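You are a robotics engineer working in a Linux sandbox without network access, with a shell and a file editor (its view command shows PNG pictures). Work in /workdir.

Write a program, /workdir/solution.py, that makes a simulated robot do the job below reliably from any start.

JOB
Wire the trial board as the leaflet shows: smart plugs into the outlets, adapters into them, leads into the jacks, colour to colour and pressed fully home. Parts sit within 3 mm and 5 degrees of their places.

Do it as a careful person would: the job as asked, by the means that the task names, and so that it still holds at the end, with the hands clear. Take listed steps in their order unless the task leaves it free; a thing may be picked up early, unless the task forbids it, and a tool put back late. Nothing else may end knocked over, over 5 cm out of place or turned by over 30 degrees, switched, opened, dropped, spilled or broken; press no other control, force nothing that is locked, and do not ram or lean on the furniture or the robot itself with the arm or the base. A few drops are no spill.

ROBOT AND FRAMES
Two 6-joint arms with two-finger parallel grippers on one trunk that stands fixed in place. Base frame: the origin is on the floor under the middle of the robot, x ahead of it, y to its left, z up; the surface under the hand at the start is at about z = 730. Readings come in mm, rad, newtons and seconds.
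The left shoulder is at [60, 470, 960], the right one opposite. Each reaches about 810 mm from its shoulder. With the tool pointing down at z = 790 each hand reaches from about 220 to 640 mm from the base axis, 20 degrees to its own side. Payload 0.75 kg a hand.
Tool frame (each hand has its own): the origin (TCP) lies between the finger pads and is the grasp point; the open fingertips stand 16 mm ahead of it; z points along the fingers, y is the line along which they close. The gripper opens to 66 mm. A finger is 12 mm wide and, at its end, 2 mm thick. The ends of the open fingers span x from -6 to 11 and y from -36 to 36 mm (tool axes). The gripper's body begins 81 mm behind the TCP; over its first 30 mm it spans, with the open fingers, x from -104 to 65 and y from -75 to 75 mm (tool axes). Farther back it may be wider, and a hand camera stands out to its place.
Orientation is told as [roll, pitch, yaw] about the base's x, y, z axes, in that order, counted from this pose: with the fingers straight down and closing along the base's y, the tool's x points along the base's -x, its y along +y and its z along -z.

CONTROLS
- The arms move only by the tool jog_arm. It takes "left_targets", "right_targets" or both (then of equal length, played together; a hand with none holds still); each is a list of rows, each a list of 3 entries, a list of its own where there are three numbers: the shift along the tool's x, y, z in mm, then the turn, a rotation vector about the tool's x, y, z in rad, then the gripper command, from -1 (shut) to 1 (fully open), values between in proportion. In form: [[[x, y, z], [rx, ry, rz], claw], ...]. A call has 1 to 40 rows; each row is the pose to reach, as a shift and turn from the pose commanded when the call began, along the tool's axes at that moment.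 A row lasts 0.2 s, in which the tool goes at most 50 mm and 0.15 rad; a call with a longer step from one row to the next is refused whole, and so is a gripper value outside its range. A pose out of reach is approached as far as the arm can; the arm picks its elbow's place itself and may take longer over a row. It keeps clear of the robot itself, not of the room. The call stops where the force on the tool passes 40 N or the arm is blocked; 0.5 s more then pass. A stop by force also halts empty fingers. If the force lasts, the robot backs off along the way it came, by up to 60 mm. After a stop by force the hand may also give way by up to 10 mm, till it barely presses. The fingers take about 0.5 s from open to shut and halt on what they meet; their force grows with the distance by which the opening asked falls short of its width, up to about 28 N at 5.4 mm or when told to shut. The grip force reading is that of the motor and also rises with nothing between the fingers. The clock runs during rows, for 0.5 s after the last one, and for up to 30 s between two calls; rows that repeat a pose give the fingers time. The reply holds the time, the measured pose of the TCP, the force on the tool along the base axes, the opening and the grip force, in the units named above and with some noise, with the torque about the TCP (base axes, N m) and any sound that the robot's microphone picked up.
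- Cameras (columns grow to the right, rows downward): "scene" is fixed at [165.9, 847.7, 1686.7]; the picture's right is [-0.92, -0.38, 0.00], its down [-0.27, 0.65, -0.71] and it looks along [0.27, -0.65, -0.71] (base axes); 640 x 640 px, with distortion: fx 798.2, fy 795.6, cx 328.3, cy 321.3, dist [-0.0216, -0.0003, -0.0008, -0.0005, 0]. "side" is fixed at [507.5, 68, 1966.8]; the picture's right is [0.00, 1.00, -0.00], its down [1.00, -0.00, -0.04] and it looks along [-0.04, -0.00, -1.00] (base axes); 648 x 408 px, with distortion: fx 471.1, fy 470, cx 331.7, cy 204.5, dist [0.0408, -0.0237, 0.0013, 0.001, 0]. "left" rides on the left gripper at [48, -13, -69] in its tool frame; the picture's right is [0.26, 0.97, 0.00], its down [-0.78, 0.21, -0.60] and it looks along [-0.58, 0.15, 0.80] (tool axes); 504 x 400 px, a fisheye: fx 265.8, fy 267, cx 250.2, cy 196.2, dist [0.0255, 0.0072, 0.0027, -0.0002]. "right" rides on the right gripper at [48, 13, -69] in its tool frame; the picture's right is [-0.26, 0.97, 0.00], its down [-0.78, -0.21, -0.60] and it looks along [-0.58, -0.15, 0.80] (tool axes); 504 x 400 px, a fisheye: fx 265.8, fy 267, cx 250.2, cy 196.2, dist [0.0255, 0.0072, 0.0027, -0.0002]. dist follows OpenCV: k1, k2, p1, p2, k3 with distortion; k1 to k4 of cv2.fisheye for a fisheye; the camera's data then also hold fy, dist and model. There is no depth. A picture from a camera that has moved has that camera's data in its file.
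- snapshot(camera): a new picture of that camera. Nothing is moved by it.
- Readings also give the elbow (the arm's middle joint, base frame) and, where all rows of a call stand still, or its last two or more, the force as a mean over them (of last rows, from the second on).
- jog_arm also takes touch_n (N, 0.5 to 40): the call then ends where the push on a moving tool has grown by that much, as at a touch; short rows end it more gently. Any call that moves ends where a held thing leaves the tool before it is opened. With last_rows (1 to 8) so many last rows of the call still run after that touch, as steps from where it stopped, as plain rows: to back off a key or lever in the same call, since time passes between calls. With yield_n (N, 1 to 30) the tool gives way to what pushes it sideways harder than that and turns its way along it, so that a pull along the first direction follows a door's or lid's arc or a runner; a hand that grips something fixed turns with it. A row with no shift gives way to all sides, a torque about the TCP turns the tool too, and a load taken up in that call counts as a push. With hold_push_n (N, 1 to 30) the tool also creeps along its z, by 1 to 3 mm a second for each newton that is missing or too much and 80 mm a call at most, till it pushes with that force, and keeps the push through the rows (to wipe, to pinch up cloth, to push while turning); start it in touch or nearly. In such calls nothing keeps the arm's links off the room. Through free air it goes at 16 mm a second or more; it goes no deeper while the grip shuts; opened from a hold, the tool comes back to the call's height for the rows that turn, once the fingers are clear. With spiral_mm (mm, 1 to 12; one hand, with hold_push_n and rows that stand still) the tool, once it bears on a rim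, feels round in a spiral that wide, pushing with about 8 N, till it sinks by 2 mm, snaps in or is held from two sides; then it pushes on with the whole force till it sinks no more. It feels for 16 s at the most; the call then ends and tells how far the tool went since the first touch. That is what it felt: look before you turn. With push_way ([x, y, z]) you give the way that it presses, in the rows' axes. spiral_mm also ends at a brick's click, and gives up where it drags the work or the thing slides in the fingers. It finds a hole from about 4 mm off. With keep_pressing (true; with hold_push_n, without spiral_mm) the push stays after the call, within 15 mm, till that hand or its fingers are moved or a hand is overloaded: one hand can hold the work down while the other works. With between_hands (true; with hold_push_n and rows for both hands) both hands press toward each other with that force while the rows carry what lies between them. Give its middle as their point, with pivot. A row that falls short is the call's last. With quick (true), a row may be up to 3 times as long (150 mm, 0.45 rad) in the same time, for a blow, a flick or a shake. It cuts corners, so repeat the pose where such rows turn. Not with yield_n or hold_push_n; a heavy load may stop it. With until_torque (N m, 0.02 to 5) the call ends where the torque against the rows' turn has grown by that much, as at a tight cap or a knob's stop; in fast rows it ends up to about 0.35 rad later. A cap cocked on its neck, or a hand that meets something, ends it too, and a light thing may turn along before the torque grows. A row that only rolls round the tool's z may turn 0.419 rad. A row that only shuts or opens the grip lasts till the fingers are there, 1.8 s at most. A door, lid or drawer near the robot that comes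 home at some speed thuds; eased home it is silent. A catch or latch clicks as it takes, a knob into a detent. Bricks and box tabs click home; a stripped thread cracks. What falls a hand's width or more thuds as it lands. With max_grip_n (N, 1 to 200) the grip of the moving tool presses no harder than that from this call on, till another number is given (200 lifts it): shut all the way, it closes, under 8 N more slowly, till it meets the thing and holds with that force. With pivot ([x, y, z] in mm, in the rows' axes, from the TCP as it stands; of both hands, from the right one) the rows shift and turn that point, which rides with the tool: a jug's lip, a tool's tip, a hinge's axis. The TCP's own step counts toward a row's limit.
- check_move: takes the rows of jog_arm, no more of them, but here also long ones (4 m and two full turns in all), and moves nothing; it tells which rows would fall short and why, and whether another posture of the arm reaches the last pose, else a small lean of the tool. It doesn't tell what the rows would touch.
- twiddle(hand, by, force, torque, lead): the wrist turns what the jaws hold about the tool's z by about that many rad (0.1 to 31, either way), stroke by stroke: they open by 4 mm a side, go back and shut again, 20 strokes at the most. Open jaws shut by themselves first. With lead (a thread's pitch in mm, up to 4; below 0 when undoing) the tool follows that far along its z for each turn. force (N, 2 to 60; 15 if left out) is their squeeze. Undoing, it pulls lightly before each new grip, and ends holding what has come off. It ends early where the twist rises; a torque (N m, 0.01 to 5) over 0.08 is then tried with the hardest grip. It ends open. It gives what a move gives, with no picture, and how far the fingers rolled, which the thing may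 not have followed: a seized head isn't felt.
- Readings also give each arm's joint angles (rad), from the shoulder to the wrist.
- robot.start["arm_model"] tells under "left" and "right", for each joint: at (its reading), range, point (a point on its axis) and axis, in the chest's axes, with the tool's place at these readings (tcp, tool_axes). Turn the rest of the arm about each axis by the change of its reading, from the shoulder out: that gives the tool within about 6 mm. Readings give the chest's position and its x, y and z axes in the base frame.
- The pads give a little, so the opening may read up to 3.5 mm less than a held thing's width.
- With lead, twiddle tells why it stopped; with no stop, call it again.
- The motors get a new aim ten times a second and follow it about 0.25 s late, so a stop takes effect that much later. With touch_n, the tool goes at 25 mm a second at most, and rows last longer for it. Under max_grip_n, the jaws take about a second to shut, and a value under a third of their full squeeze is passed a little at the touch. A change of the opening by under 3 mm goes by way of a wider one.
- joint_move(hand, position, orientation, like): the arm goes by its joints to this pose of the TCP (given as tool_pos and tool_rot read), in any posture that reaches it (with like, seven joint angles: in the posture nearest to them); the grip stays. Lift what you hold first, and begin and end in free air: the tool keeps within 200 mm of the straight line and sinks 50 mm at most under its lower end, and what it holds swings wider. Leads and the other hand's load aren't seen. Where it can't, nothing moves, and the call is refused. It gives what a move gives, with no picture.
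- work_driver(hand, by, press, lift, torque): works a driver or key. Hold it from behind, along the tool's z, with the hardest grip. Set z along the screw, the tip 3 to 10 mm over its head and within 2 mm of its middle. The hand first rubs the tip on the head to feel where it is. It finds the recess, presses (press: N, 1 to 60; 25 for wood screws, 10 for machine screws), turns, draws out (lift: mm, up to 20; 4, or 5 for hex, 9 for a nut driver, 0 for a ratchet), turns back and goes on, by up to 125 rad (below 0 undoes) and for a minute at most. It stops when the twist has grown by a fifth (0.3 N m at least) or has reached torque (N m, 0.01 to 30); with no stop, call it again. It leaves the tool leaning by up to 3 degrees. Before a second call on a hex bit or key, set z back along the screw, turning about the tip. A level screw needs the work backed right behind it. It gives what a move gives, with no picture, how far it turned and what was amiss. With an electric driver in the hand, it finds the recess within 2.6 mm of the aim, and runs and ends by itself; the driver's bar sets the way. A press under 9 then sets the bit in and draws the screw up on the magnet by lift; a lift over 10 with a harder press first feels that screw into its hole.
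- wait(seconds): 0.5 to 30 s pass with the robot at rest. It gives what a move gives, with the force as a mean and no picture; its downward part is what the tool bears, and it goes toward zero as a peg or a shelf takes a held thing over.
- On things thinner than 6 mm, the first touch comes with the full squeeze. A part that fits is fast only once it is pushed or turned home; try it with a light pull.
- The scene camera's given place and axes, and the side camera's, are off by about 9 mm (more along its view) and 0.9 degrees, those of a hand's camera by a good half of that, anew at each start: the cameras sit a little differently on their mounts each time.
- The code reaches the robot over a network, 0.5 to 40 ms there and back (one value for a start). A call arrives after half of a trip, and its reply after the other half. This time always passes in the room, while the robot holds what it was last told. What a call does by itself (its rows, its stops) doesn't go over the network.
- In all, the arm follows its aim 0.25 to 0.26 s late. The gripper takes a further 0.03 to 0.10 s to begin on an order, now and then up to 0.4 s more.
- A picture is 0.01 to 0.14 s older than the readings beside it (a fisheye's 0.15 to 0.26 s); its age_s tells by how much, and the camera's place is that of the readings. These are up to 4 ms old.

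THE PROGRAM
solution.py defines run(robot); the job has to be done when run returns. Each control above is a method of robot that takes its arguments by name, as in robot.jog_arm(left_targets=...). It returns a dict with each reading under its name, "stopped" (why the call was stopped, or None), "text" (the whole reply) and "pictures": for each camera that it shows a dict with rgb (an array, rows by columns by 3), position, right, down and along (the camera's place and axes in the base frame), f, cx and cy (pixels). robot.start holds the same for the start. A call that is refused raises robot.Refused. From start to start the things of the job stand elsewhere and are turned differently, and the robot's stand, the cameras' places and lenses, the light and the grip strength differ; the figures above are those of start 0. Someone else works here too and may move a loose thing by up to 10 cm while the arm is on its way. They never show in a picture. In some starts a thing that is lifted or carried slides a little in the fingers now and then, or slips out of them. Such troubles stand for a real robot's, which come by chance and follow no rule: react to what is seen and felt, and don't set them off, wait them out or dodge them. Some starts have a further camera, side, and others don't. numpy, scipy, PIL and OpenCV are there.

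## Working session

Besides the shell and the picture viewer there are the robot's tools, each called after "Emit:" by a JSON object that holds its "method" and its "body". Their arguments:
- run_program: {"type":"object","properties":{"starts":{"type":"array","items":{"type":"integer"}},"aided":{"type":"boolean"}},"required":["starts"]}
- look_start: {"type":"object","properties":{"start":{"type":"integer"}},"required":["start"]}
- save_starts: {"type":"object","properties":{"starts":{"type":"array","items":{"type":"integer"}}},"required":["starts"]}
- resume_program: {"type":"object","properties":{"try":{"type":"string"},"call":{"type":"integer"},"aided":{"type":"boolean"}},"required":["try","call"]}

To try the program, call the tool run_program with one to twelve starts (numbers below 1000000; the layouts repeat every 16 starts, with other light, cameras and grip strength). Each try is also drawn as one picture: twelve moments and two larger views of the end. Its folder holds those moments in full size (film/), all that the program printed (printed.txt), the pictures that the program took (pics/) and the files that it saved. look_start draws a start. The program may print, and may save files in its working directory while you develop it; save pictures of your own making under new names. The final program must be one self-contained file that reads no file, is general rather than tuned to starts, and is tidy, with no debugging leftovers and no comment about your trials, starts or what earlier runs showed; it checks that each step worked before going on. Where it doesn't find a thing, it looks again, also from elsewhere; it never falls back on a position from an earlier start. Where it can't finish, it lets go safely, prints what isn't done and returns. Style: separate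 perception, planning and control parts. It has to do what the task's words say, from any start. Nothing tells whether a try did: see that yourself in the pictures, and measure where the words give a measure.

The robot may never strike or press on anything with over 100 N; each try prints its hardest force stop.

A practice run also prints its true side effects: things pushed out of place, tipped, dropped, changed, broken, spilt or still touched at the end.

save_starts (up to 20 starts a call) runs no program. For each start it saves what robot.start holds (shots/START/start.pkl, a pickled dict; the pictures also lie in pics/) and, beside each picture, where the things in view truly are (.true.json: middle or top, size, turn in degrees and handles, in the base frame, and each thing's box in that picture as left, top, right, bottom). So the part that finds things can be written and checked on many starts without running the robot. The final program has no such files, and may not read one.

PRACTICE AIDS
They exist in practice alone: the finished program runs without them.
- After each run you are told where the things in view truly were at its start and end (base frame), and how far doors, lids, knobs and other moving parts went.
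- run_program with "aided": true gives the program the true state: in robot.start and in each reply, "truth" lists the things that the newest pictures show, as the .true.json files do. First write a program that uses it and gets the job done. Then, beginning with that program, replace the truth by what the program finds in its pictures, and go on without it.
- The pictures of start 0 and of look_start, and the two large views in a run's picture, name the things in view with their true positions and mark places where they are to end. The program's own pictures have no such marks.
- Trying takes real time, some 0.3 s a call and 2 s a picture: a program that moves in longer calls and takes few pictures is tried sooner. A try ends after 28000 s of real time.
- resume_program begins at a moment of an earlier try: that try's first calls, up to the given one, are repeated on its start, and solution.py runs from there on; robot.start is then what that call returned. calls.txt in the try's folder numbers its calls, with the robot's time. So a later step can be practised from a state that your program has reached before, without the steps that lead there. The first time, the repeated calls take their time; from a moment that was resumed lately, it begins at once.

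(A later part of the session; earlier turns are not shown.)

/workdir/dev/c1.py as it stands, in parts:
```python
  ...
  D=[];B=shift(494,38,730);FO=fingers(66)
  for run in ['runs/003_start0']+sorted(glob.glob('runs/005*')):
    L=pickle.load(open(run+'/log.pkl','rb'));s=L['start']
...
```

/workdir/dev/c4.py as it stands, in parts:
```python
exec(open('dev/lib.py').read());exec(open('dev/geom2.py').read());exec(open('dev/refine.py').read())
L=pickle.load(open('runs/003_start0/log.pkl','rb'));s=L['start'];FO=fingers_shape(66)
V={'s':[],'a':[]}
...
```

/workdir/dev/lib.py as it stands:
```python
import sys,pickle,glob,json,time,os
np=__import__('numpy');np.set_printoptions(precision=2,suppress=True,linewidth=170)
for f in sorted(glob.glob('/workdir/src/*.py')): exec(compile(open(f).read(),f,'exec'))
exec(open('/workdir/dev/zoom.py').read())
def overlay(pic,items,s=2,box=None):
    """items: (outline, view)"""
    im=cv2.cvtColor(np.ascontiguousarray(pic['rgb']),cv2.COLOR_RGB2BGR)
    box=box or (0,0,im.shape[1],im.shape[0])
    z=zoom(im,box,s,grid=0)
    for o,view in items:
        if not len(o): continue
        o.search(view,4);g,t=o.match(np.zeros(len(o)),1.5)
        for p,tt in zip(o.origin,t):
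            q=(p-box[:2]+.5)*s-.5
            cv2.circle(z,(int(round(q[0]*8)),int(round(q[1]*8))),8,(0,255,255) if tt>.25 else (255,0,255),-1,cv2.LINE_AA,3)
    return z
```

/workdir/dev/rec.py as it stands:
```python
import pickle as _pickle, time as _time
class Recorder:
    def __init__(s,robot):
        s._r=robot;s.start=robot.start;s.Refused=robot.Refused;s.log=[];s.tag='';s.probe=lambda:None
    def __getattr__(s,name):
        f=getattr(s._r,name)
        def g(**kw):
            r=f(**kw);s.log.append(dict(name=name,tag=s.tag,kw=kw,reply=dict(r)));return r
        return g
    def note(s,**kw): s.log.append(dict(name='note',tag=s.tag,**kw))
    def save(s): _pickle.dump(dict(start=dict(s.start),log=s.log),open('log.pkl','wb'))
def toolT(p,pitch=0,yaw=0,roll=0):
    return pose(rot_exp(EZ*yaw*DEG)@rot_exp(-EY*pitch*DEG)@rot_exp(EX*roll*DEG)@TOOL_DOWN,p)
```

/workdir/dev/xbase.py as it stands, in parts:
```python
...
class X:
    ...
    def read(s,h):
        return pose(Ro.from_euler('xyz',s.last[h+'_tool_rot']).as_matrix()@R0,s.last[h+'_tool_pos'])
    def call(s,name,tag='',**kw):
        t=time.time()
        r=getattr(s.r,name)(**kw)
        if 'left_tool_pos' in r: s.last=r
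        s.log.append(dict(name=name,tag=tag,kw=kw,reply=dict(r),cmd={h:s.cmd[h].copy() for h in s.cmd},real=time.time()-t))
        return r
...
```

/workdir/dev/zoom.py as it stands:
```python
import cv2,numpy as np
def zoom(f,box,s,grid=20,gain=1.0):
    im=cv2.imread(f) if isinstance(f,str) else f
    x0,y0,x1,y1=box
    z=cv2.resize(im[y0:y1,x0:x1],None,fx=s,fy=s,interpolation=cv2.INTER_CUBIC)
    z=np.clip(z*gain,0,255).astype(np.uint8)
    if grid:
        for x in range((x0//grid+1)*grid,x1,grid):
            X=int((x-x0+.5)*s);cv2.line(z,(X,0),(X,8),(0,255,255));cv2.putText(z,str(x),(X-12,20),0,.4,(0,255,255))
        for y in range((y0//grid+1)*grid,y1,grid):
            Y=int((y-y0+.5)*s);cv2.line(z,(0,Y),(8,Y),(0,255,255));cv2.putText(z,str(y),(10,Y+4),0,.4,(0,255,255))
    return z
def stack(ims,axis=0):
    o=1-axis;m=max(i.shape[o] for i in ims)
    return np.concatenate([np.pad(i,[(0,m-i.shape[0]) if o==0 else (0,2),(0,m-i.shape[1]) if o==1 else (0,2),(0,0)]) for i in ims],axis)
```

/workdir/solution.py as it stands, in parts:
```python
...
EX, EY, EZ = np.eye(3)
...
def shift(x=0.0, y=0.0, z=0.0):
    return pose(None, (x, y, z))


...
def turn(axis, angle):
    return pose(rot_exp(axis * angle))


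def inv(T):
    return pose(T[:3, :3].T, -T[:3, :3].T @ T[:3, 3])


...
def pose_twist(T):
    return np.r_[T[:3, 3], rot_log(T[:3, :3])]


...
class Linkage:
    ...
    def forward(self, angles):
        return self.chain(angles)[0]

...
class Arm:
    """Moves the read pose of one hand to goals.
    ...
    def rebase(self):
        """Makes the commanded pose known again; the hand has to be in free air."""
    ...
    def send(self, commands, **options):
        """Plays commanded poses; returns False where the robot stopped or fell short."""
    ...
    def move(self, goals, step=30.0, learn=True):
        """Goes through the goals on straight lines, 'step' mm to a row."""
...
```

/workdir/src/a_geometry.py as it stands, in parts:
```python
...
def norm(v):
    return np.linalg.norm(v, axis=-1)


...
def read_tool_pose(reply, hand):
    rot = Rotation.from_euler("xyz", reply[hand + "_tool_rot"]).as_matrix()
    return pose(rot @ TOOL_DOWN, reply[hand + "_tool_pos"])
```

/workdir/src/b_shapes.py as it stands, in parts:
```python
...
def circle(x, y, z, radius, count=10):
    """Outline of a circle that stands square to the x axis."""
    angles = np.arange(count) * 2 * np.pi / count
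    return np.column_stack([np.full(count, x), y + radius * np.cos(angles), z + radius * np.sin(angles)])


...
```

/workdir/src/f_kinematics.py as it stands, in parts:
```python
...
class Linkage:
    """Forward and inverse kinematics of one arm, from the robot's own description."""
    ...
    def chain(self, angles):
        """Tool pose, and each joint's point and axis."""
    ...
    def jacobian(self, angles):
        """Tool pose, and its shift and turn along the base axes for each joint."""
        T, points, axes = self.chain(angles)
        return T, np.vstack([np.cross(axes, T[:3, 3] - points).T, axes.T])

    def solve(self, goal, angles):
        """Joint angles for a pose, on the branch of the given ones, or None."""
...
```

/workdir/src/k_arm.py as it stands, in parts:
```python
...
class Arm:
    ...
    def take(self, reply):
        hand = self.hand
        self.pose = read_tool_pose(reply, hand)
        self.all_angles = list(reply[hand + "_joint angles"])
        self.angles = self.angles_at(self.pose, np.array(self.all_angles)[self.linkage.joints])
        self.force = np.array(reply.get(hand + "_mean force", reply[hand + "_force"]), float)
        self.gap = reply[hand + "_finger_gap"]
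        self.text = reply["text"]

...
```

View /workdir/v/a.png

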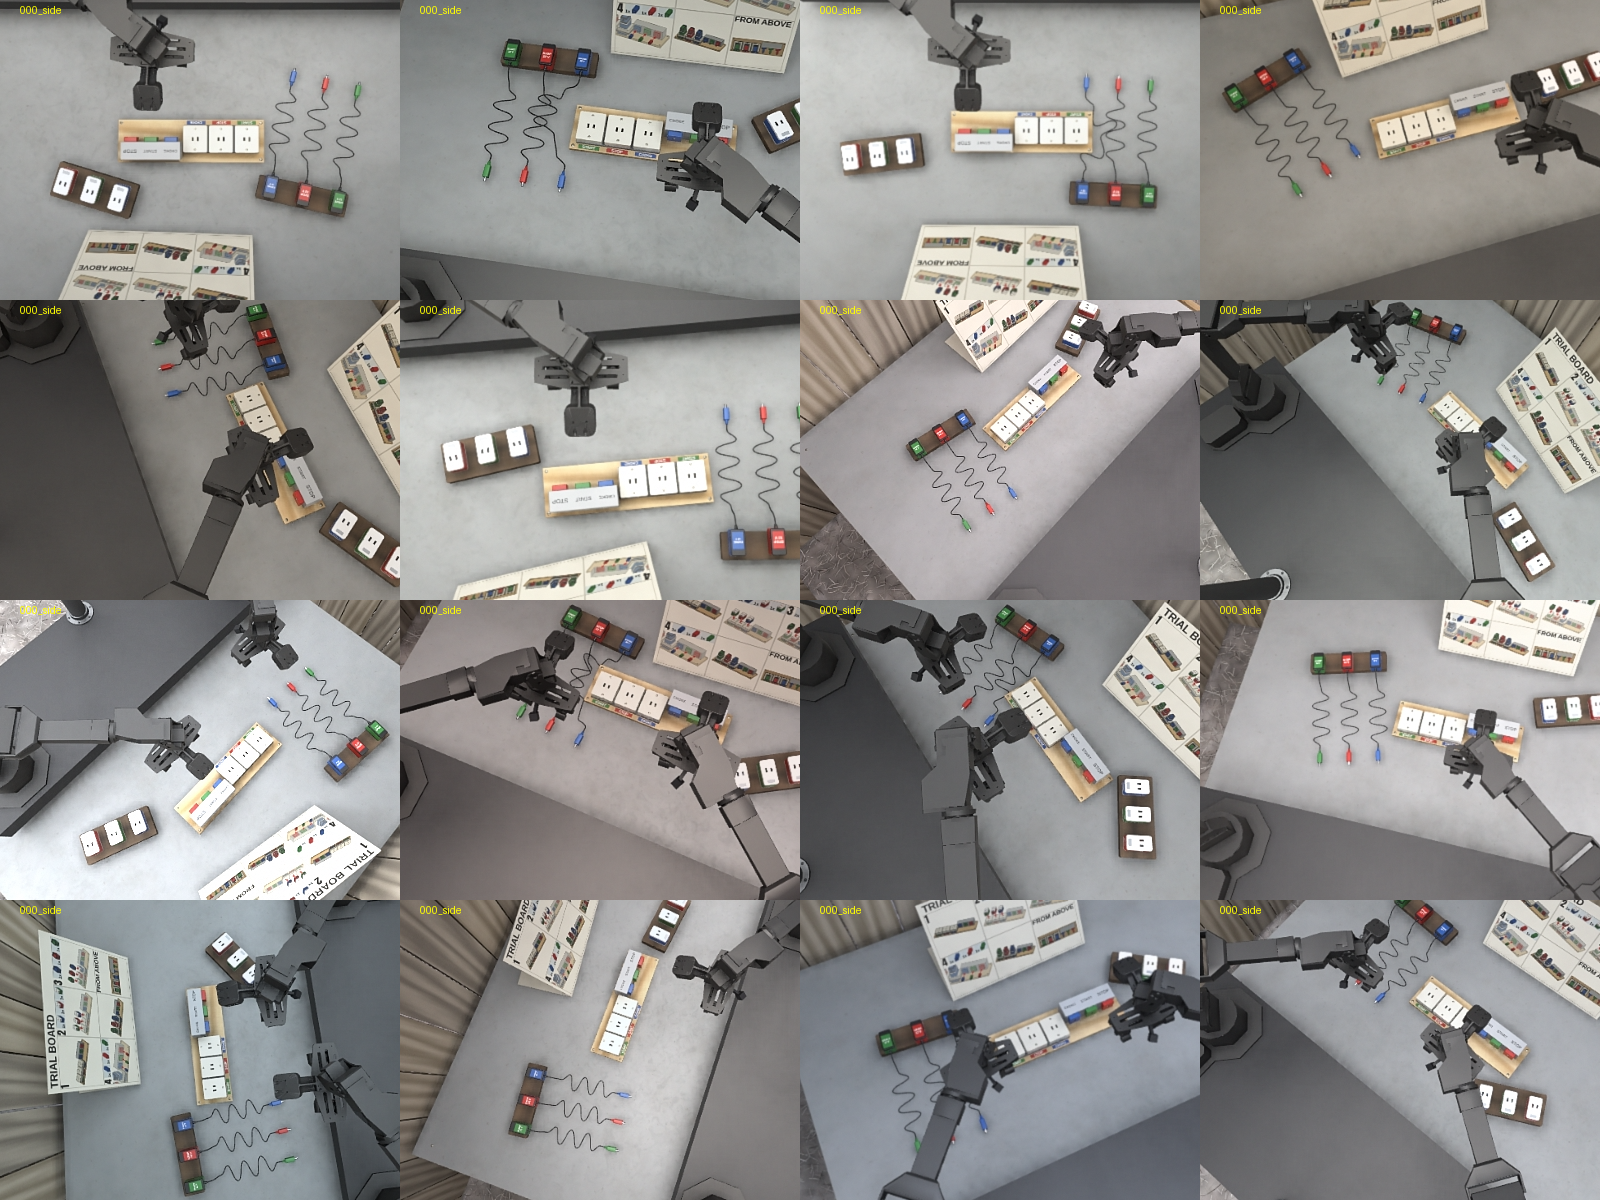

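```bash
cd /workdir; cat > /tmp/q.py <<'E'
exec(open('dev/lib.py').read())
import matplotlib;matplotlib.use('Agg');import matplotlib.pyplot as plt
fig,ax=plt.subplots(2,6,figsize=(18,7));
for run in sorted(glob.glob('runs/005*')):
    L=pickle.load(open(run+'/log.pkl','rb'));K={h:Linkage(L['start'],h) for h in('left','right')};R=[]
    for e in L['log']:
        if e['name']=='jog_arm':r=e['reply']
        if e['name']=='note':
            h=e['hand'];qc=K[h].solve(e['cmd'],e['q']);T,J=K[h].jacobian(e['q'])
            if qc is None: continue
            w=np.r_[np.array(r.get(h+'_mean force',r[h+'_force']))/1000,r[h+'_moment']]
            P=K[h].chain(e['q'])[1]
            R.append(np.r_[qc-e['q'],-J.T@w,e['q']-e['q0'],norm((P[4]-P[1])[:2])])
    R=np.array(R)
    for j in range(6):
        ax[0,j].plot(R[:,j]*1000,R[:,6+j],'.');ax[1,j].plot(np.sign(R[:,12+j])*R[:,18],R[:,j]*1000,'.')
    print(run,[np.polyfit(R[:,j],R[:,6+j],1).round(1).tolist() for j in range(6)])
print([k for k in r], r['left_tool_pos'], r['left_tool_rot'], r['left_joint angles']);print(r['text'])
plt.tight_layout();plt.savefig('v/a.png',dpi=80)
E
python3 /tmp/q.py
```

```text
Traceback (most recent call last):
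  File "/tmp/q.py", line 2, in <module>
    import matplotlib;matplotlib.use('Agg');import matplotlib.pyplot as plt
    ^^^^^^^^^^^^^^^^^
ModuleNotFoundError: No module named 'matplotlib'
```

View /workdir/v/a.png

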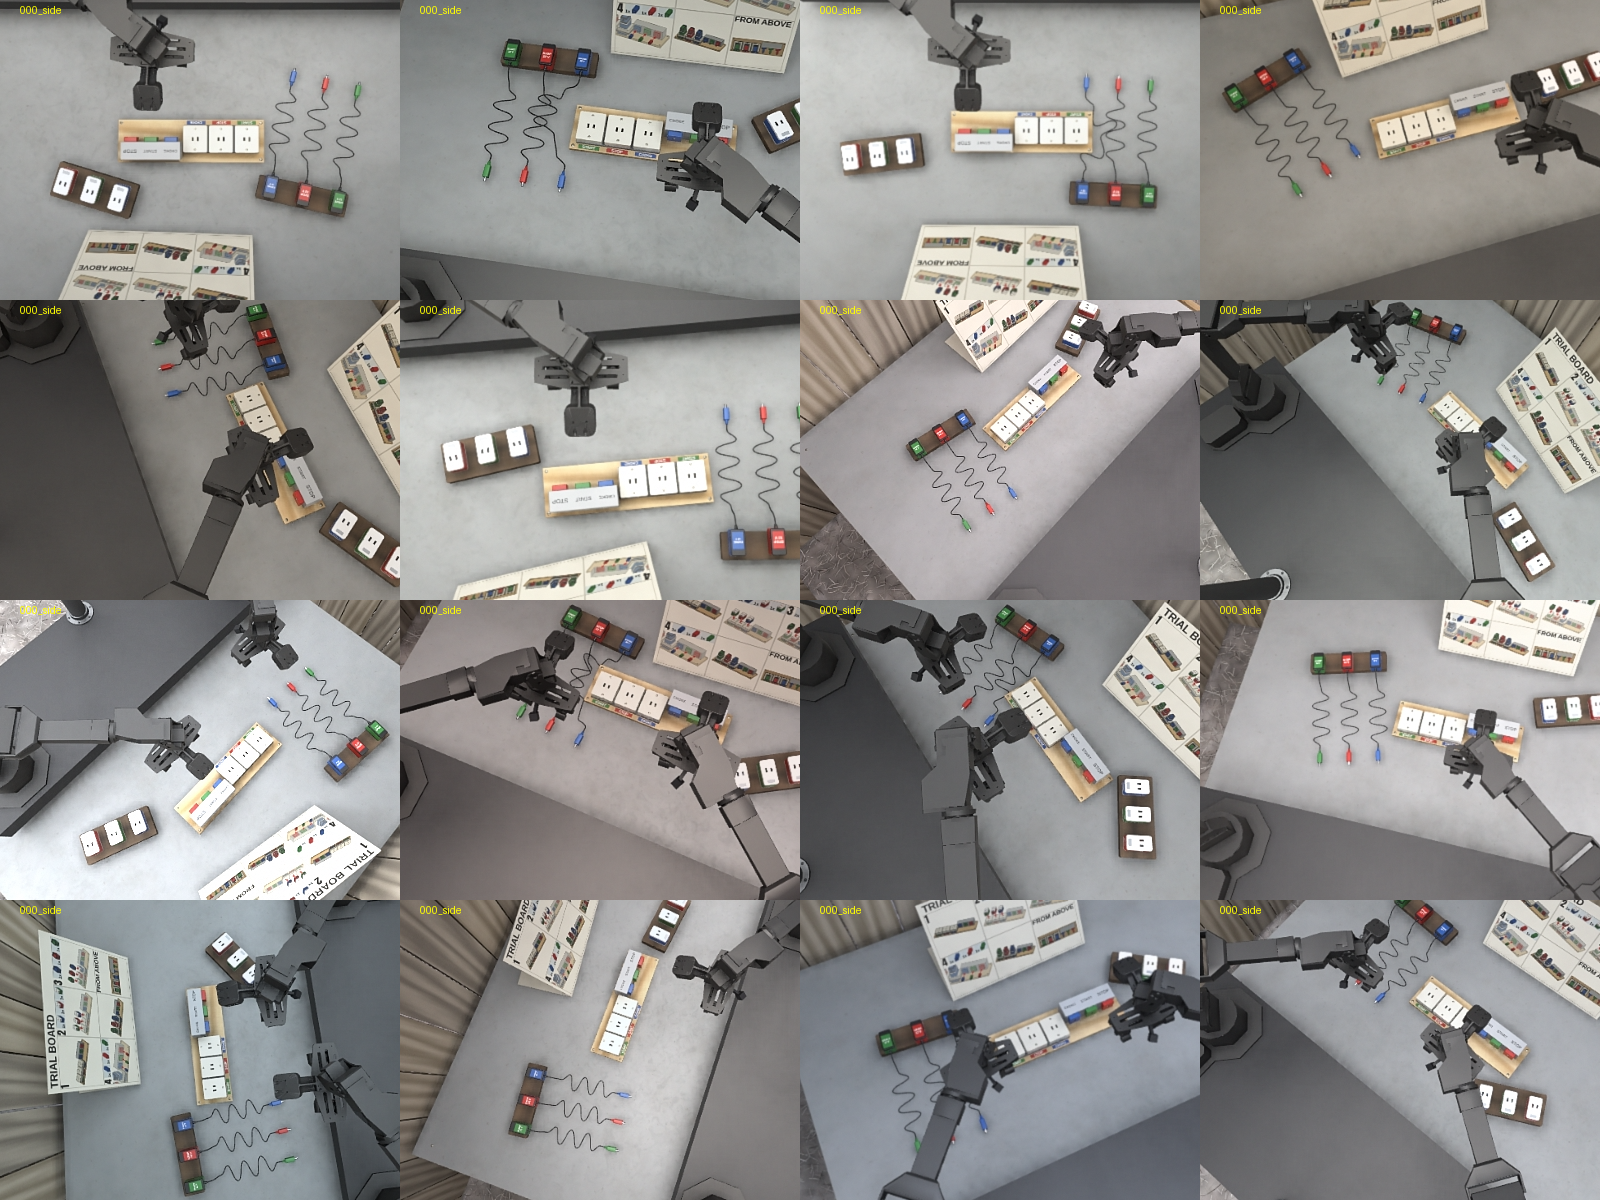

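```bash
cd /workdir; cat >> dev/zoom.py <<'E'
def plot(series,title='',size=(250,200),lines=False):
    W,H=size;im=np.full((H,W,3),255,np.uint8);X=np.concatenate([s[0] for s in series]);Y=np.concatenate([s[1] for s in series])
    x0,x1,y0,y1=X.min(),X.max()+1e-9,Y.min(),Y.max()+1e-9
    f=lambda x,y:(int(8+(x-x0)/(x1-x0)*(W-16)),int(H-14-(y-y0)/(y1-y0)*(H-32)))
    if y0<0<y1:cv2.line(im,f(x0,0),f(x1,0),(200,200,200))
    if x0<0<x1:cv2.line(im,f(0,y0),f(0,y1),(200,200,200))
    for (x,y),c in zip(series,[(200,0,0),(0,0,220),(0,150,0),(0,150,200),(150,0,150),(0,0,0)]*5):
        P=[f(*p) for p in zip(x,y)]
        for p in P:cv2.circle(im,p,1 if lines else 2,c,-1)
        if lines:cv2.polylines(im,[np.array(P)],False,c)
    cv2.putText(im,f'{title} y {y0:.3g}..{y1:.3g}',(2,11),0,.38,(0,0,0));cv2.putText(im,f'x {x0:.3g}..{x1:.3g}',(2,H-2),0,.38,(0,0,0))
    return im
E
cat > /tmp/q.py <<'E'
exec(open('dev/lib.py').read())
RR=[]
for run in sorted(glob.glob('runs/005*')):
    L=pickle.load(open(run+'/log.pkl','rb'));K={h:Linkage(L['start'],h) for h in('left','right')};R=[]
    for e in L['log']:
        if e['name']=='jog_arm':r=e['reply']
        if e['name']=='note':
            h=e['hand'];qc=K[h].solve(e['cmd'],e['q']);T,J=K[h].jacobian(e['q'])
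            if qc is None: continue
            w=np.r_[np.array(r.get(h+'_mean force',r[h+'_force']))/1000,r[h+'_moment']]
            P=K[h].chain(e['q'])[1]
            R.append(np.r_[qc-e['q'],-J.T@w,e['q']-e['q0'],norm((P[4]-P[1])[:2])])
    R=np.array(R);RR.append(R)
cv2.imwrite('v/a.png',stack([stack([plot([(R[:,j]*1000,R[:,6+j]) for R in RR],f'tau{j} vs lead') for j in range(6)],1),stack([plot([(np.sign(R[:,12+j])*R[:,18],R[:,j]*1000) for R in RR],f'lead{j}') for j in range(6)],1),stack([plot([(np.sign(R[:,12+j])*R[:,18],R[:,6+j]) for R in RR],f'tau{j}') for j in range(6)],1)]))
print([k for k in r], r['left_tool_pos'], r['left_tool_rot'], r['left_joint angles']);print(r['text'])
E
python3 /tmp/q.py
```

```text
['stopped', 'text', 't', 'left_tool_pos', 'left_tool_rot', 'left_force', 'left_moment', 'left_finger_gap', 'left_grip_force', 'left_joint angles', 'left_elbow', 'right_tool_pos', 'right_tool_rot', 'right_force', 'right_moment', 'right_finger_gap', 'right_grip_force', 'right_joint angles', 'right_elbow', "left joints allow a turn about the tool's z of", 'chest position', 'chest axes', 'truth', 'pictures'] [597.9, 250.4, 859.7] [0.002, -0.518, 0.002] [0.464, 0.623, 0.0, 1.417, -0.372, 0.667, 0.71]
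t: 88.8
left_tool_pos: [597.9, 250.4, 859.7]
left_tool_rot: [0.002, -0.518, 0.002]
left_force: [-14.5, 8.5, 1.5]
left_moment: [-0.25, -0.18, -0.08]
left_finger_gap: 66.0
left_grip_force: 0.1
left_joint angles: [0.464, 0.623, 0.0, 1.417, -0.372, 0.667, 0.71]
left_elbow: [260.2, 369.3, 1169.9]
right_tool_pos: [329.3, -399.2, 952.8]
right_tool_rot: [0.009, -0.002, 0.0]
right_force: [2.8, 2.0, -1.1]
right_moment: [-0.02, -0.05, 0.0]
right_finger_gap: 66.1
right_grip_force: 0.1
right_joint angles: [0.253, -0.195, 0.0, 2.154, 0.009, 1.18, 0.248]
right_elbow: [59.8, -469.2, 1265.9]
left joints allow a turn about the tool's z of: [3.665, -2.269]
chest position: [-0.1, -0.0, 960.0]
chest axes: [[1.0, 0.0, 0.0], [0.0, 1.0, 0.0], [0.0, 0.0, 1.0]]
```

View /workdir/v/a.png

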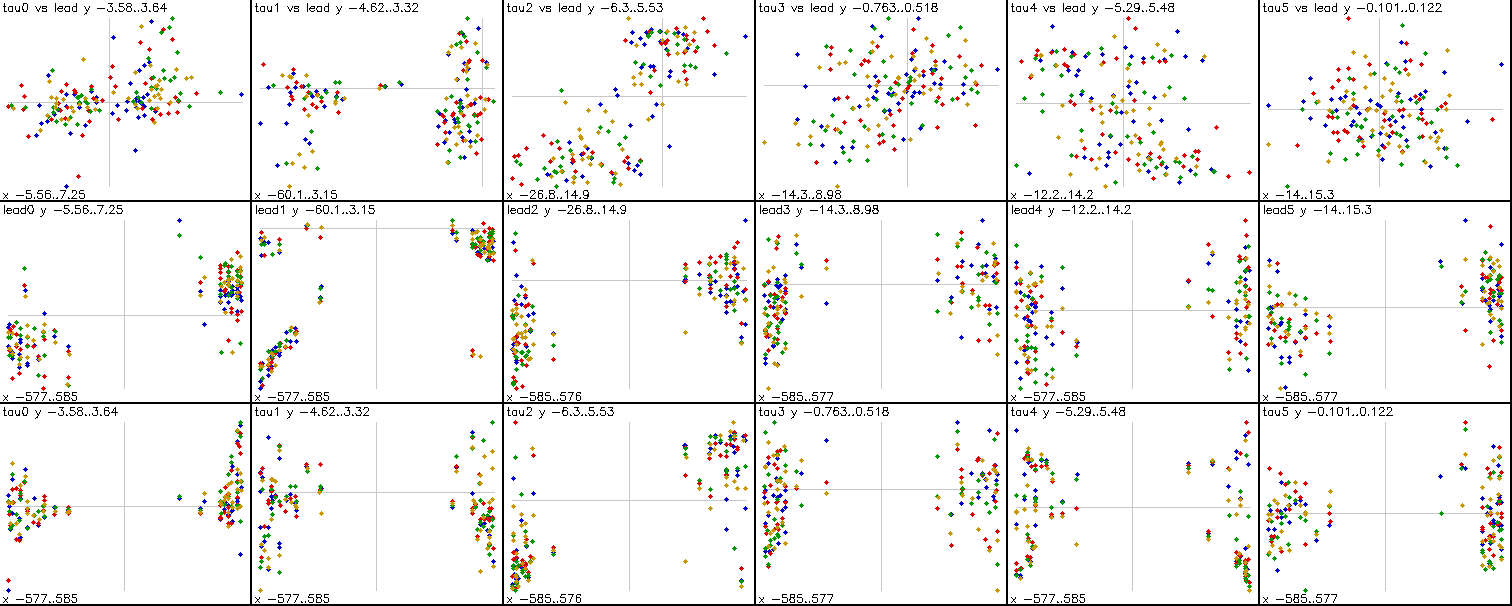

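```bash
cd /workdir; sed -n 1,43p dev/e2.py | cut -c1-220; python3 - <<'E'
import pickle
L=pickle.load(open('/workdir/runs/004_start0/log.pkl','rb'))
print(L.keys());import collections
print(collections.Counter((e['name'],e['tag']) for e in L['log']));print(L['log'][20].keys())
E
```

```text
def run(robot):
    x=X(robot)
    try:
        h='left';k=Linkage(robot.start,h)
        def jm(T,tag):
            r=x.call('joint_move',tag=tag,hand=h,position=list(map(float,T[:3,3])),orientation=list(map(float,Ro.from_matrix(T[:3,:3]@R0).as_euler('xyz'))));x.cmd[h]=T.copy();print(r['text'][:300]);return r
        x.go(h,toolT([380,300,950],0,0))
        T=toolT([480,100,860],25,0)
        jm(T,'jm')
        q=k.solve(T,np.array(x.last[h+'_joint angles'])[k.joints])
        st=np.array([2,6,5,4,4,4])*1e-3
        for n in list(range(1,8))+list(range(6,-8,-1))+list(range(-6,4)):
            x.go(h,k.forward(q+n*st),hold=0,tag='ramp')
        for i in range(4): x.call('wait',tag='wait',seconds=2)
        # dither
        for amp,rep in ((6,1),(6,2),(8,1)):
            x.go(h,k.forward(q+8*st),hold=1,tag='pre')
            rows=[]
            n=16 if rep==1 else 12
            for i in range(n):
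                rows+=x.rows(h,k.forward(q+(-1)**(i+1)*amp*st*(1-i/n)),step=1e3)[-1:]*rep
            rows+=x.rows(h,T,step=1e3)[-1:]
            x.cmd[h]=T.copy()
            try: x.call('jog_arm',tag='dither',left_targets=rows)
            except robot.Refused as e: print(e)
            x.call('wait',tag='wait',seconds=3)
        # press on table
        x.go(h,toolT([340,60,860],30,0),claw=-1)
        x.go(h,toolT([340,60,770],30,0),hold=2)
        for z in range(760,670,-6):
            r=x.go(h,toolT([340,60,z],30,0),hold=1,tag='press')
            if r['stopped']: print(r['text']);break
        x.call('wait',tag='wait',seconds=1)
        r=x.call('jog_arm',tag='zero',left_targets=[[[0,0,0],[0,0,0],-1]]*2)
        r=x.call('jog_arm',tag='up',left_targets=[[[0,0,-30*i],[0,0,0],-1] for i in (1,2,3,4,4)])
        jm(toolT([340,60,800],30,0),'jm')
        r=x.call('jog_arm',tag='touch',touch_n=4,**{'left_targets':x.rows(h,toolT([340,60,700],30,0),step=4)});print(r['text'])
        r=x.call('jog_arm',tag='zero',left_targets=[[[0,0,0],[0,0,0],-1]]*2)
        r=x.call('jog_arm',tag='hold',hold_push_n=15,push_way=[float(v) for v in toolT([0,0,0],30)[:3,:3].T@[0,0,-1]],left_targets=[[[0,0,0],[0,0,0],-1]]*15);print(r['text'])
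        r=x.call('jog_arm',tag='zero',left_targets=[[[0,0,0],[0,0,0],-1]]*2)
        r=x.call('jog_arm',tag='up',left_targets=[[[0,0,-30*i],[0,0,0],-1] for i in (1,2,3,4,4)])
    finally:
        x.save()
dict_keys(['start', 'log'])
Counter({('jog_arm', 'ramp'): 31, ('jog_arm', 'press'): 15, ('wait', 'wait'): 8, ('jog_arm', ''): 3, ('jog_arm', 'pre'): 3, ('jog_arm', 'zero'): 3, ('joint_move', 'jm'): 2, ('jog_arm', 'up'): 2, ('jog_arm', 'touch'): 1, ('jog_arm', 'hold'): 1})
dict_keys(['name', 'tag', 'kw', 'reply', 'cmd', 'real'])
```

```bash
cd /workdir; cat > /tmp/q.py <<'E'
exec(open('dev/lib.py').read())
L=pickle.load(open('runs/004_start0/log.pkl','rb'));h='left';K=Linkage(L['start'],h)
def rows(tags):
    R=[]
    for e in L['log']:
        if e['tag'] in tags:
            r=e['reply'];q0=np.array(r[h+'_joint angles'])[K.joints];T=read_tool_pose(r,h);q=K.solve(T,q0);c=e['cmd'][h] if isinstance(e['cmd'],dict) else e['cmd'];qc=K.solve(c,q0)
            J=K.jacobian(q)[1];R.append(np.r_[qc,q0,q,r.get(h+'_mean force',r[h+'_force']),r[h+'_moment'],T[:3,3],c[:3,3]])
    return np.array(R)
R=rows(('ramp',));P=rows(('press',))
cv2.imwrite('v/a.png',stack([stack([plot([((R[:,j]-R[0,j])*1e3,(R[:,j]-R[:,6+j])*1e3),((R[:,j]-R[0,j])*1e3,(R[:,j]-R[:,12+j])*1e3)],f'lead{j}',lines=True) for j in range(6)],1),
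 stack([plot([(-P[:,20],(P[:,j]-P[:,6+j])*1e3),(-P[:,20],(P[:,j]-P[:,12+j])*1e3)],f'lead{j} vs Fz',lines=True) for j in range(6)],1)]))
print(np.c_[P[:,18:],(P[:,12:18]-P[0,12:18])*1e3].round(1));print(K.jacobian(P[-1,12:18])[1][2])
E
python3 /tmp/q.py
```

```text
[[  4.5  -9.9  -1.    0.3   0.1   0.1 257.8  83.2 753.3 340.   60.  760.    0.    0.    0.    0.    0.    0. ]
 [  3.4  -7.6  -0.6   0.2   0.1   0.1 257.7  83.4 753.2 340.   60.  754.    0.1  -0.3   1.1  -0.2  -0.7   0.4]
 [  4.   -8.3   0.3   0.2   0.1   0.1 257.6  83.4 753.1 340.   60.  748.    0.3  -0.2   1.3  -0.2  -1.    0.7]
 [  2.8  -6.5  -1.2   0.2   0.1   0.1 257.5  83.5 753.1 340.   60.  742.    0.6   0.6  -0.   -0.1   1.6   0.8]
 [  1.7  -5.8  -0.1   0.2   0.1   0.1 257.4  83.7 753.  340.   60.  736.    0.7   0.3   1.1  -0.3   0.8   1.2]
 [  2.   -6.   -1.    0.2   0.1   0.1 257.3  83.8 753.  340.   60.  730.    0.8   0.    1.7  -0.3   0.5   1.4]
 [  1.9  -6.1  -0.3   0.3   0.1   0.1 257.1  83.6 752.7 340.   60.  724.    1.4   1.    1.1  -0.3   0.4   2. ]
 [  1.6  -5.8   0.1   0.2   0.1   0.1 257.   83.6 752.6 340.   60.  718.    1.6   1.1   1.2  -0.3   0.2   2.3]
 [  2.3  -6.2  -1.    0.2   0.1   0.1 257.   83.7 752.6 340.   60.  712.    1.5   0.9   1.7  -0.4  -0.1   2.3]
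 [  2.8  -4.5  -1.2   0.2   0.1   0.1 256.9  83.8 752.5 340.   60.  706.    1.6   0.8   2.3  -0.5  -0.6   2.7]
 [  2.2  -4.3  -0.3   0.2   0.1   0.1 256.9  83.9 752.5 340.   60.  700.    1.5   0.6   2.8  -0.5  -0.8   2.7]
 [  1.4  -4.2  -0.8   0.2   0.1   0.1 256.8  83.9 752.5 340.   60.  694.    1.8   0.5   3.   -0.5  -0.9   2.9]
 [ -0.1  -4.    0.    0.2   0.1   0.1 256.8  84.  752.4 340.   60.  688.    1.7   0.5   3.4  -0.6  -1.3   3. ]
 [  1.6  -3.8  -0.3   0.2   0.1   0.1 256.8  84.  752.4 340.   60.  682.    1.7   0.5   3.4  -0.6  -1.3   3. ]
 [  2.4  -4.6  -0.5   0.2   0.1   0.1 256.7  84.1 752.4 340.   60.  676.    1.9  -0.    4.6  -1.2  -2.3   1.9]]
[  -0.   -429.52 -188.85  -40.56   39.86    0.01]
```

View /workdir/v/a.png

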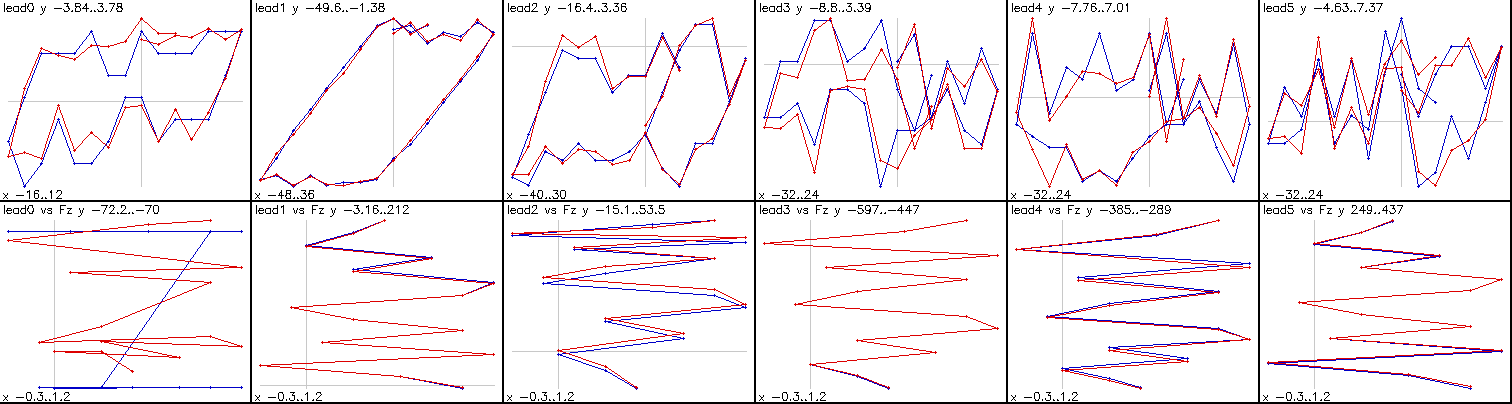

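```bash
cd /workdir; cat > dev/mk.sh <<'E'
#!/bin/bash
# dev/mk.sh extra files... -> solution.py
cd /workdir; cat src/*.py "$@" > solution.py; python3 -m py_compile solution.py && wc -l solution.py
E
chmod +x dev/mk.sh; cat > dev/e4.py <<'E'
def run(robot):
    robot=Recorder(robot);h='left'
    try:
        a=Arm(robot,h);a.rebase();k=a.linkage
        a.claw=-1;a.move([toolT([380,300,950])]);a.move([toolT([480,100,860],25)])
        def go(Ts,tag,**o):
            robot.tag=tag;ok=a.send(Ts,**o);robot.note(cmd=a.command,read=a.pose,q=a.angles,all=a.all_angles,F=a.force);return ok
        for i in range(20): go([a.command@turn(EZ,.001)],'roll')
        for i in range(24): go([k.forward(k.solve(a.command,a.angles)+[0,0,0,0,.001,0])],'wrist')
        go([shift(z=-25)@a.command],'d')
        for i in range(20): go([shift(z=-.5)@a.command],'down')
        for i in range(6): go([a.command],'zero')
        C=a.command
        for i in range(6): go([shift(z=40)@C]*2+[shift(z=z)@C for z in (20,10,5,2,0,0)],'rep')
        for z in (760,800,840,880):
            for x in range(330,200,-15):
                t=pose_twist(inv(a.command)@toolT([x,200,z]));m=pose_twist(inv(a.command)@toolT([380,200,900]));n=pose_twist(inv(a.command)@toolT([380,200,z]))
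                r=robot.check_move(left_targets=[[u[:3].tolist(),u[3:].tolist(),-1] for u in (m,n,t)])
                if 'body' in r['text'] or 'short' in r['text'] and 'no row' not in r['text'].lower(): print(z,x,r['text'][:150]);break
        a.move([toolT([400,60,860],30)]);a.move([toolT([400,60,755],30)])
        for i in range(16):
            if not go([shift(z=-5)@a.command]*3,'press'): print(a.text[-200:]);break
        a.send([shift(z=100)@a.command])
    finally:
        robot.save()
E
dev/mk.sh dev/rec.py dev/e4.py; head -c 900 runs/004_start0/calls.txt
```

```text
832 solution.py
1 3.8 s jog_arm
2 5.1 s joint_move
3 5.8 s jog_arm
4 6.5 s jog_arm
5 7.2 s jog_arm
6 8.0 s jog_arm
7 8.7 s jog_arm
8 9.4 s jog_arm
9 10.1 s jog_arm
10 10.8 s jog_arm
11 11.5 s jog_arm
12 12.2 s jog_arm
13 12.9 s jog_arm
14 13.7 s jog_arm
15 14.4 s jog_arm
16 15.2 s jog_arm
17 15.9 s jog_arm
18 16.6 s jog_arm
19 17.4 s jog_arm
20 18.1 s jog_arm
21 18.8 s jog_arm
22 19.5 s jog_arm
23 20.2 s jog_arm
24 20.9 s jog_arm
25 21.6 s jog_arm
26 22.4 s jog_arm
27 23.1 s jog_arm
28 23.8 s jog_arm
29 24.6 s jog_arm
30 25.3 s jog_arm
31 26.0 s jog_arm
32 26.7 s jog_arm
33 27.4 s jog_arm
34 30.0 s wait
35 32.5 s wait
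36 35.0 s wait
37 37.5 s wait
38 38.6 s jog_arm
39 42.1 s wait
40 43.2 s jog_arm
41 46.7 s wait
42 47.9 s jog_arm
43 51.4 s wait
44 53.1 s jog_arm
45 53.8 s jog_arm
46 54.5 s jog_arm
47 55.2 s jog_arm
48 56.0 s jog_arm
49 56.7 s jog_arm
50 57.4 s jog_arm
51 58.1 s jog_arm
52 58.8 s jog_arm
```

Emit:
{"method": "run_program", "body": {"starts": [0]}}

```text
start 0: the program ran to its end; ended at 80 s after 122 calls; force stops 1, the hardest at 40 N; side effects: none; picture: runs/006_start0/film.png
truly, at the start (base frame, mm): green smart plug middle [631.0, -290.0, 762.0], turned -107.0 degrees; red smart plug middle [611.0, -357.0, 762.0], turned -107.0 degrees; blue smart plug middle [651.0, -223.0, 762.0], turned -107.0 degrees; green adapter middle [656.0, 321.0, 760.0], turned -102.0 degrees; red adapter middle [637.0, 238.0, 760.0], turned -102.0 degrees; blue adapter middle [619.0, 155.0, 760.0], turned -102.0 degrees; green barrel plug middle [379.0, 382.0, 736.0], turned -102.0 degrees; red barrel plug middle [361.0, 299.0, 736.0], turned -102.0 degrees; blue barrel plug middle [343.0, 216.0, 736.0], turned -102.0 degrees; blue adapter lead middle [474.0, 187.0, 735.0]
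truly, at the end (base frame, mm): green smart plug middle [631.0, -290.0, 762.0], turned -107.0 degrees; red smart plug middle [611.0, -357.0, 762.0], turned -107.0 degrees; blue smart plug middle [651.0, -223.0, 762.0], turned -107.0 degrees; green adapter middle [656.0, 321.0, 760.0], turned -102.0 degrees; red adapter middle [637.0, 238.0, 760.0], turned -102.0 degrees; blue adapter middle [619.0, 155.0, 760.0], turned -102.0 degrees; green barrel plug middle [379.0, 382.0, 736.0], turned -102.0 degrees; red barrel plug middle [361.0, 299.0, 736.0], turned -102.0 degrees; blue barrel plug middle [343.0, 216.0, 736.0], turned -102.0 degrees; blue adapter lead middle [474.0, 187.0, 735.0]; red adapter lead middle [492.0, 270.0, 735.0]; adapter holder middle [650.0, 236.0, 740.0], turned -102.0 degrees; green adapter lead middle [510.0, 353.0, 735.0]; smart plug holder middle [636.0, -292.0, 740.0], turned -107.0 degrees
760 225 left hand would fall short: row 3 (row 3: the arm would meet the robot's body; short by 12.0 mm and 0.0 rad; no clear posture reaches the last pose fr
0]]
stops so far: 1, the hardest at 40 N
stopped in row 3 (left hand): the force on the tool passed its limit at 40 N (the readings are from after the stop); the commanded pose is now the measured one
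```

```bash
cd /workdir; cat > /tmp/q.py <<'E'
exec(open('dev/lib.py').read())
L=pickle.load(open('runs/006_start0/log.pkl','rb'));h='left';K=Linkage(L['start'],h)
def rows(*tags):
    return np.array([np.r_[K.solve(e['cmd'],e['q']),e['q'],e['F'],e['read'][:3,3],e['cmd'][:3,3]] for e in L['log'] if e['name']=='note' and e['tag'] in tags])
R=rows('roll','wrist');D=rows('down','zero','rep');P=rows('press')[:-1];n=np.arange
cv2.imwrite('v/a.png',stack([stack([plot([(n(len(X)),(X[:,j]-X[0,j])*1e3),(n(len(X)),(X[:,6+j]-X[0,6+j])*1e3)],f'q{j}',lines=True) for j in range(6)],1) for X in (R,D)]+
 [stack([plot([(P[:,14],(P[:,j]-P[:,6+j])*1e3)],f'lead{j} vs Fz',lines=True) for j in range(6)],1)]))
print(np.c_[P[:,12:]].round(1));print(K.jacobian(P[-1,6:12])[1][2]);print((D[:,15:18]-D[:,18:21])[::1].T.round(1))
E
python3 /tmp/q.py
```

```text
[[ -5.7  10.    5.2 399.2  58.5 750.3 401.7  51.7 757.4]
 [-10.6  16.   11.8 399.7  58.4 748.6 401.7  51.7 752.4]
 [-15.2  22.1  20.  400.1  57.9 748.6 401.7  51.7 747.4]]
[  -0.   -527.29 -270.66  -63.04    3.32   -0.03]
[[-0.8 -0.7 -0.8 -0.8 -0.8 -0.7 -0.8 -0.8 -0.9 -0.9 -0.8 -0.9 -0.9 -1.1 -0.9 -1.  -1.1 -0.9 -1.  -1.2 -1.3 -1.1 -1.2 -1.3 -1.6 -1.6 -0.7 -0.5 -0.3 -0.2 -0.4 -0.1]
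 [ 0.9  0.6  0.8  1.1  1.1  0.9  1.   0.8  0.9  1.   0.9  1.   1.   1.1  1.   1.1  1.5  1.3  1.4  1.5  1.6  1.8  2.   2.1  2.2  2.2  0.8  1.   1.   1.1  1.5  1.4]
 [-2.6 -3.3 -3.1 -3.1 -2.8 -3.2 -3.  -3.5 -3.3 -3.2 -3.8 -3.5 -3.3 -3.2 -3.7 -3.5 -3.5 -4.  -3.9 -3.9 -4.2 -4.4 -4.6 -4.9 -5.9 -6.  -2.9 -3.4 -4.  -4.1 -3.6 -3.5]]
```

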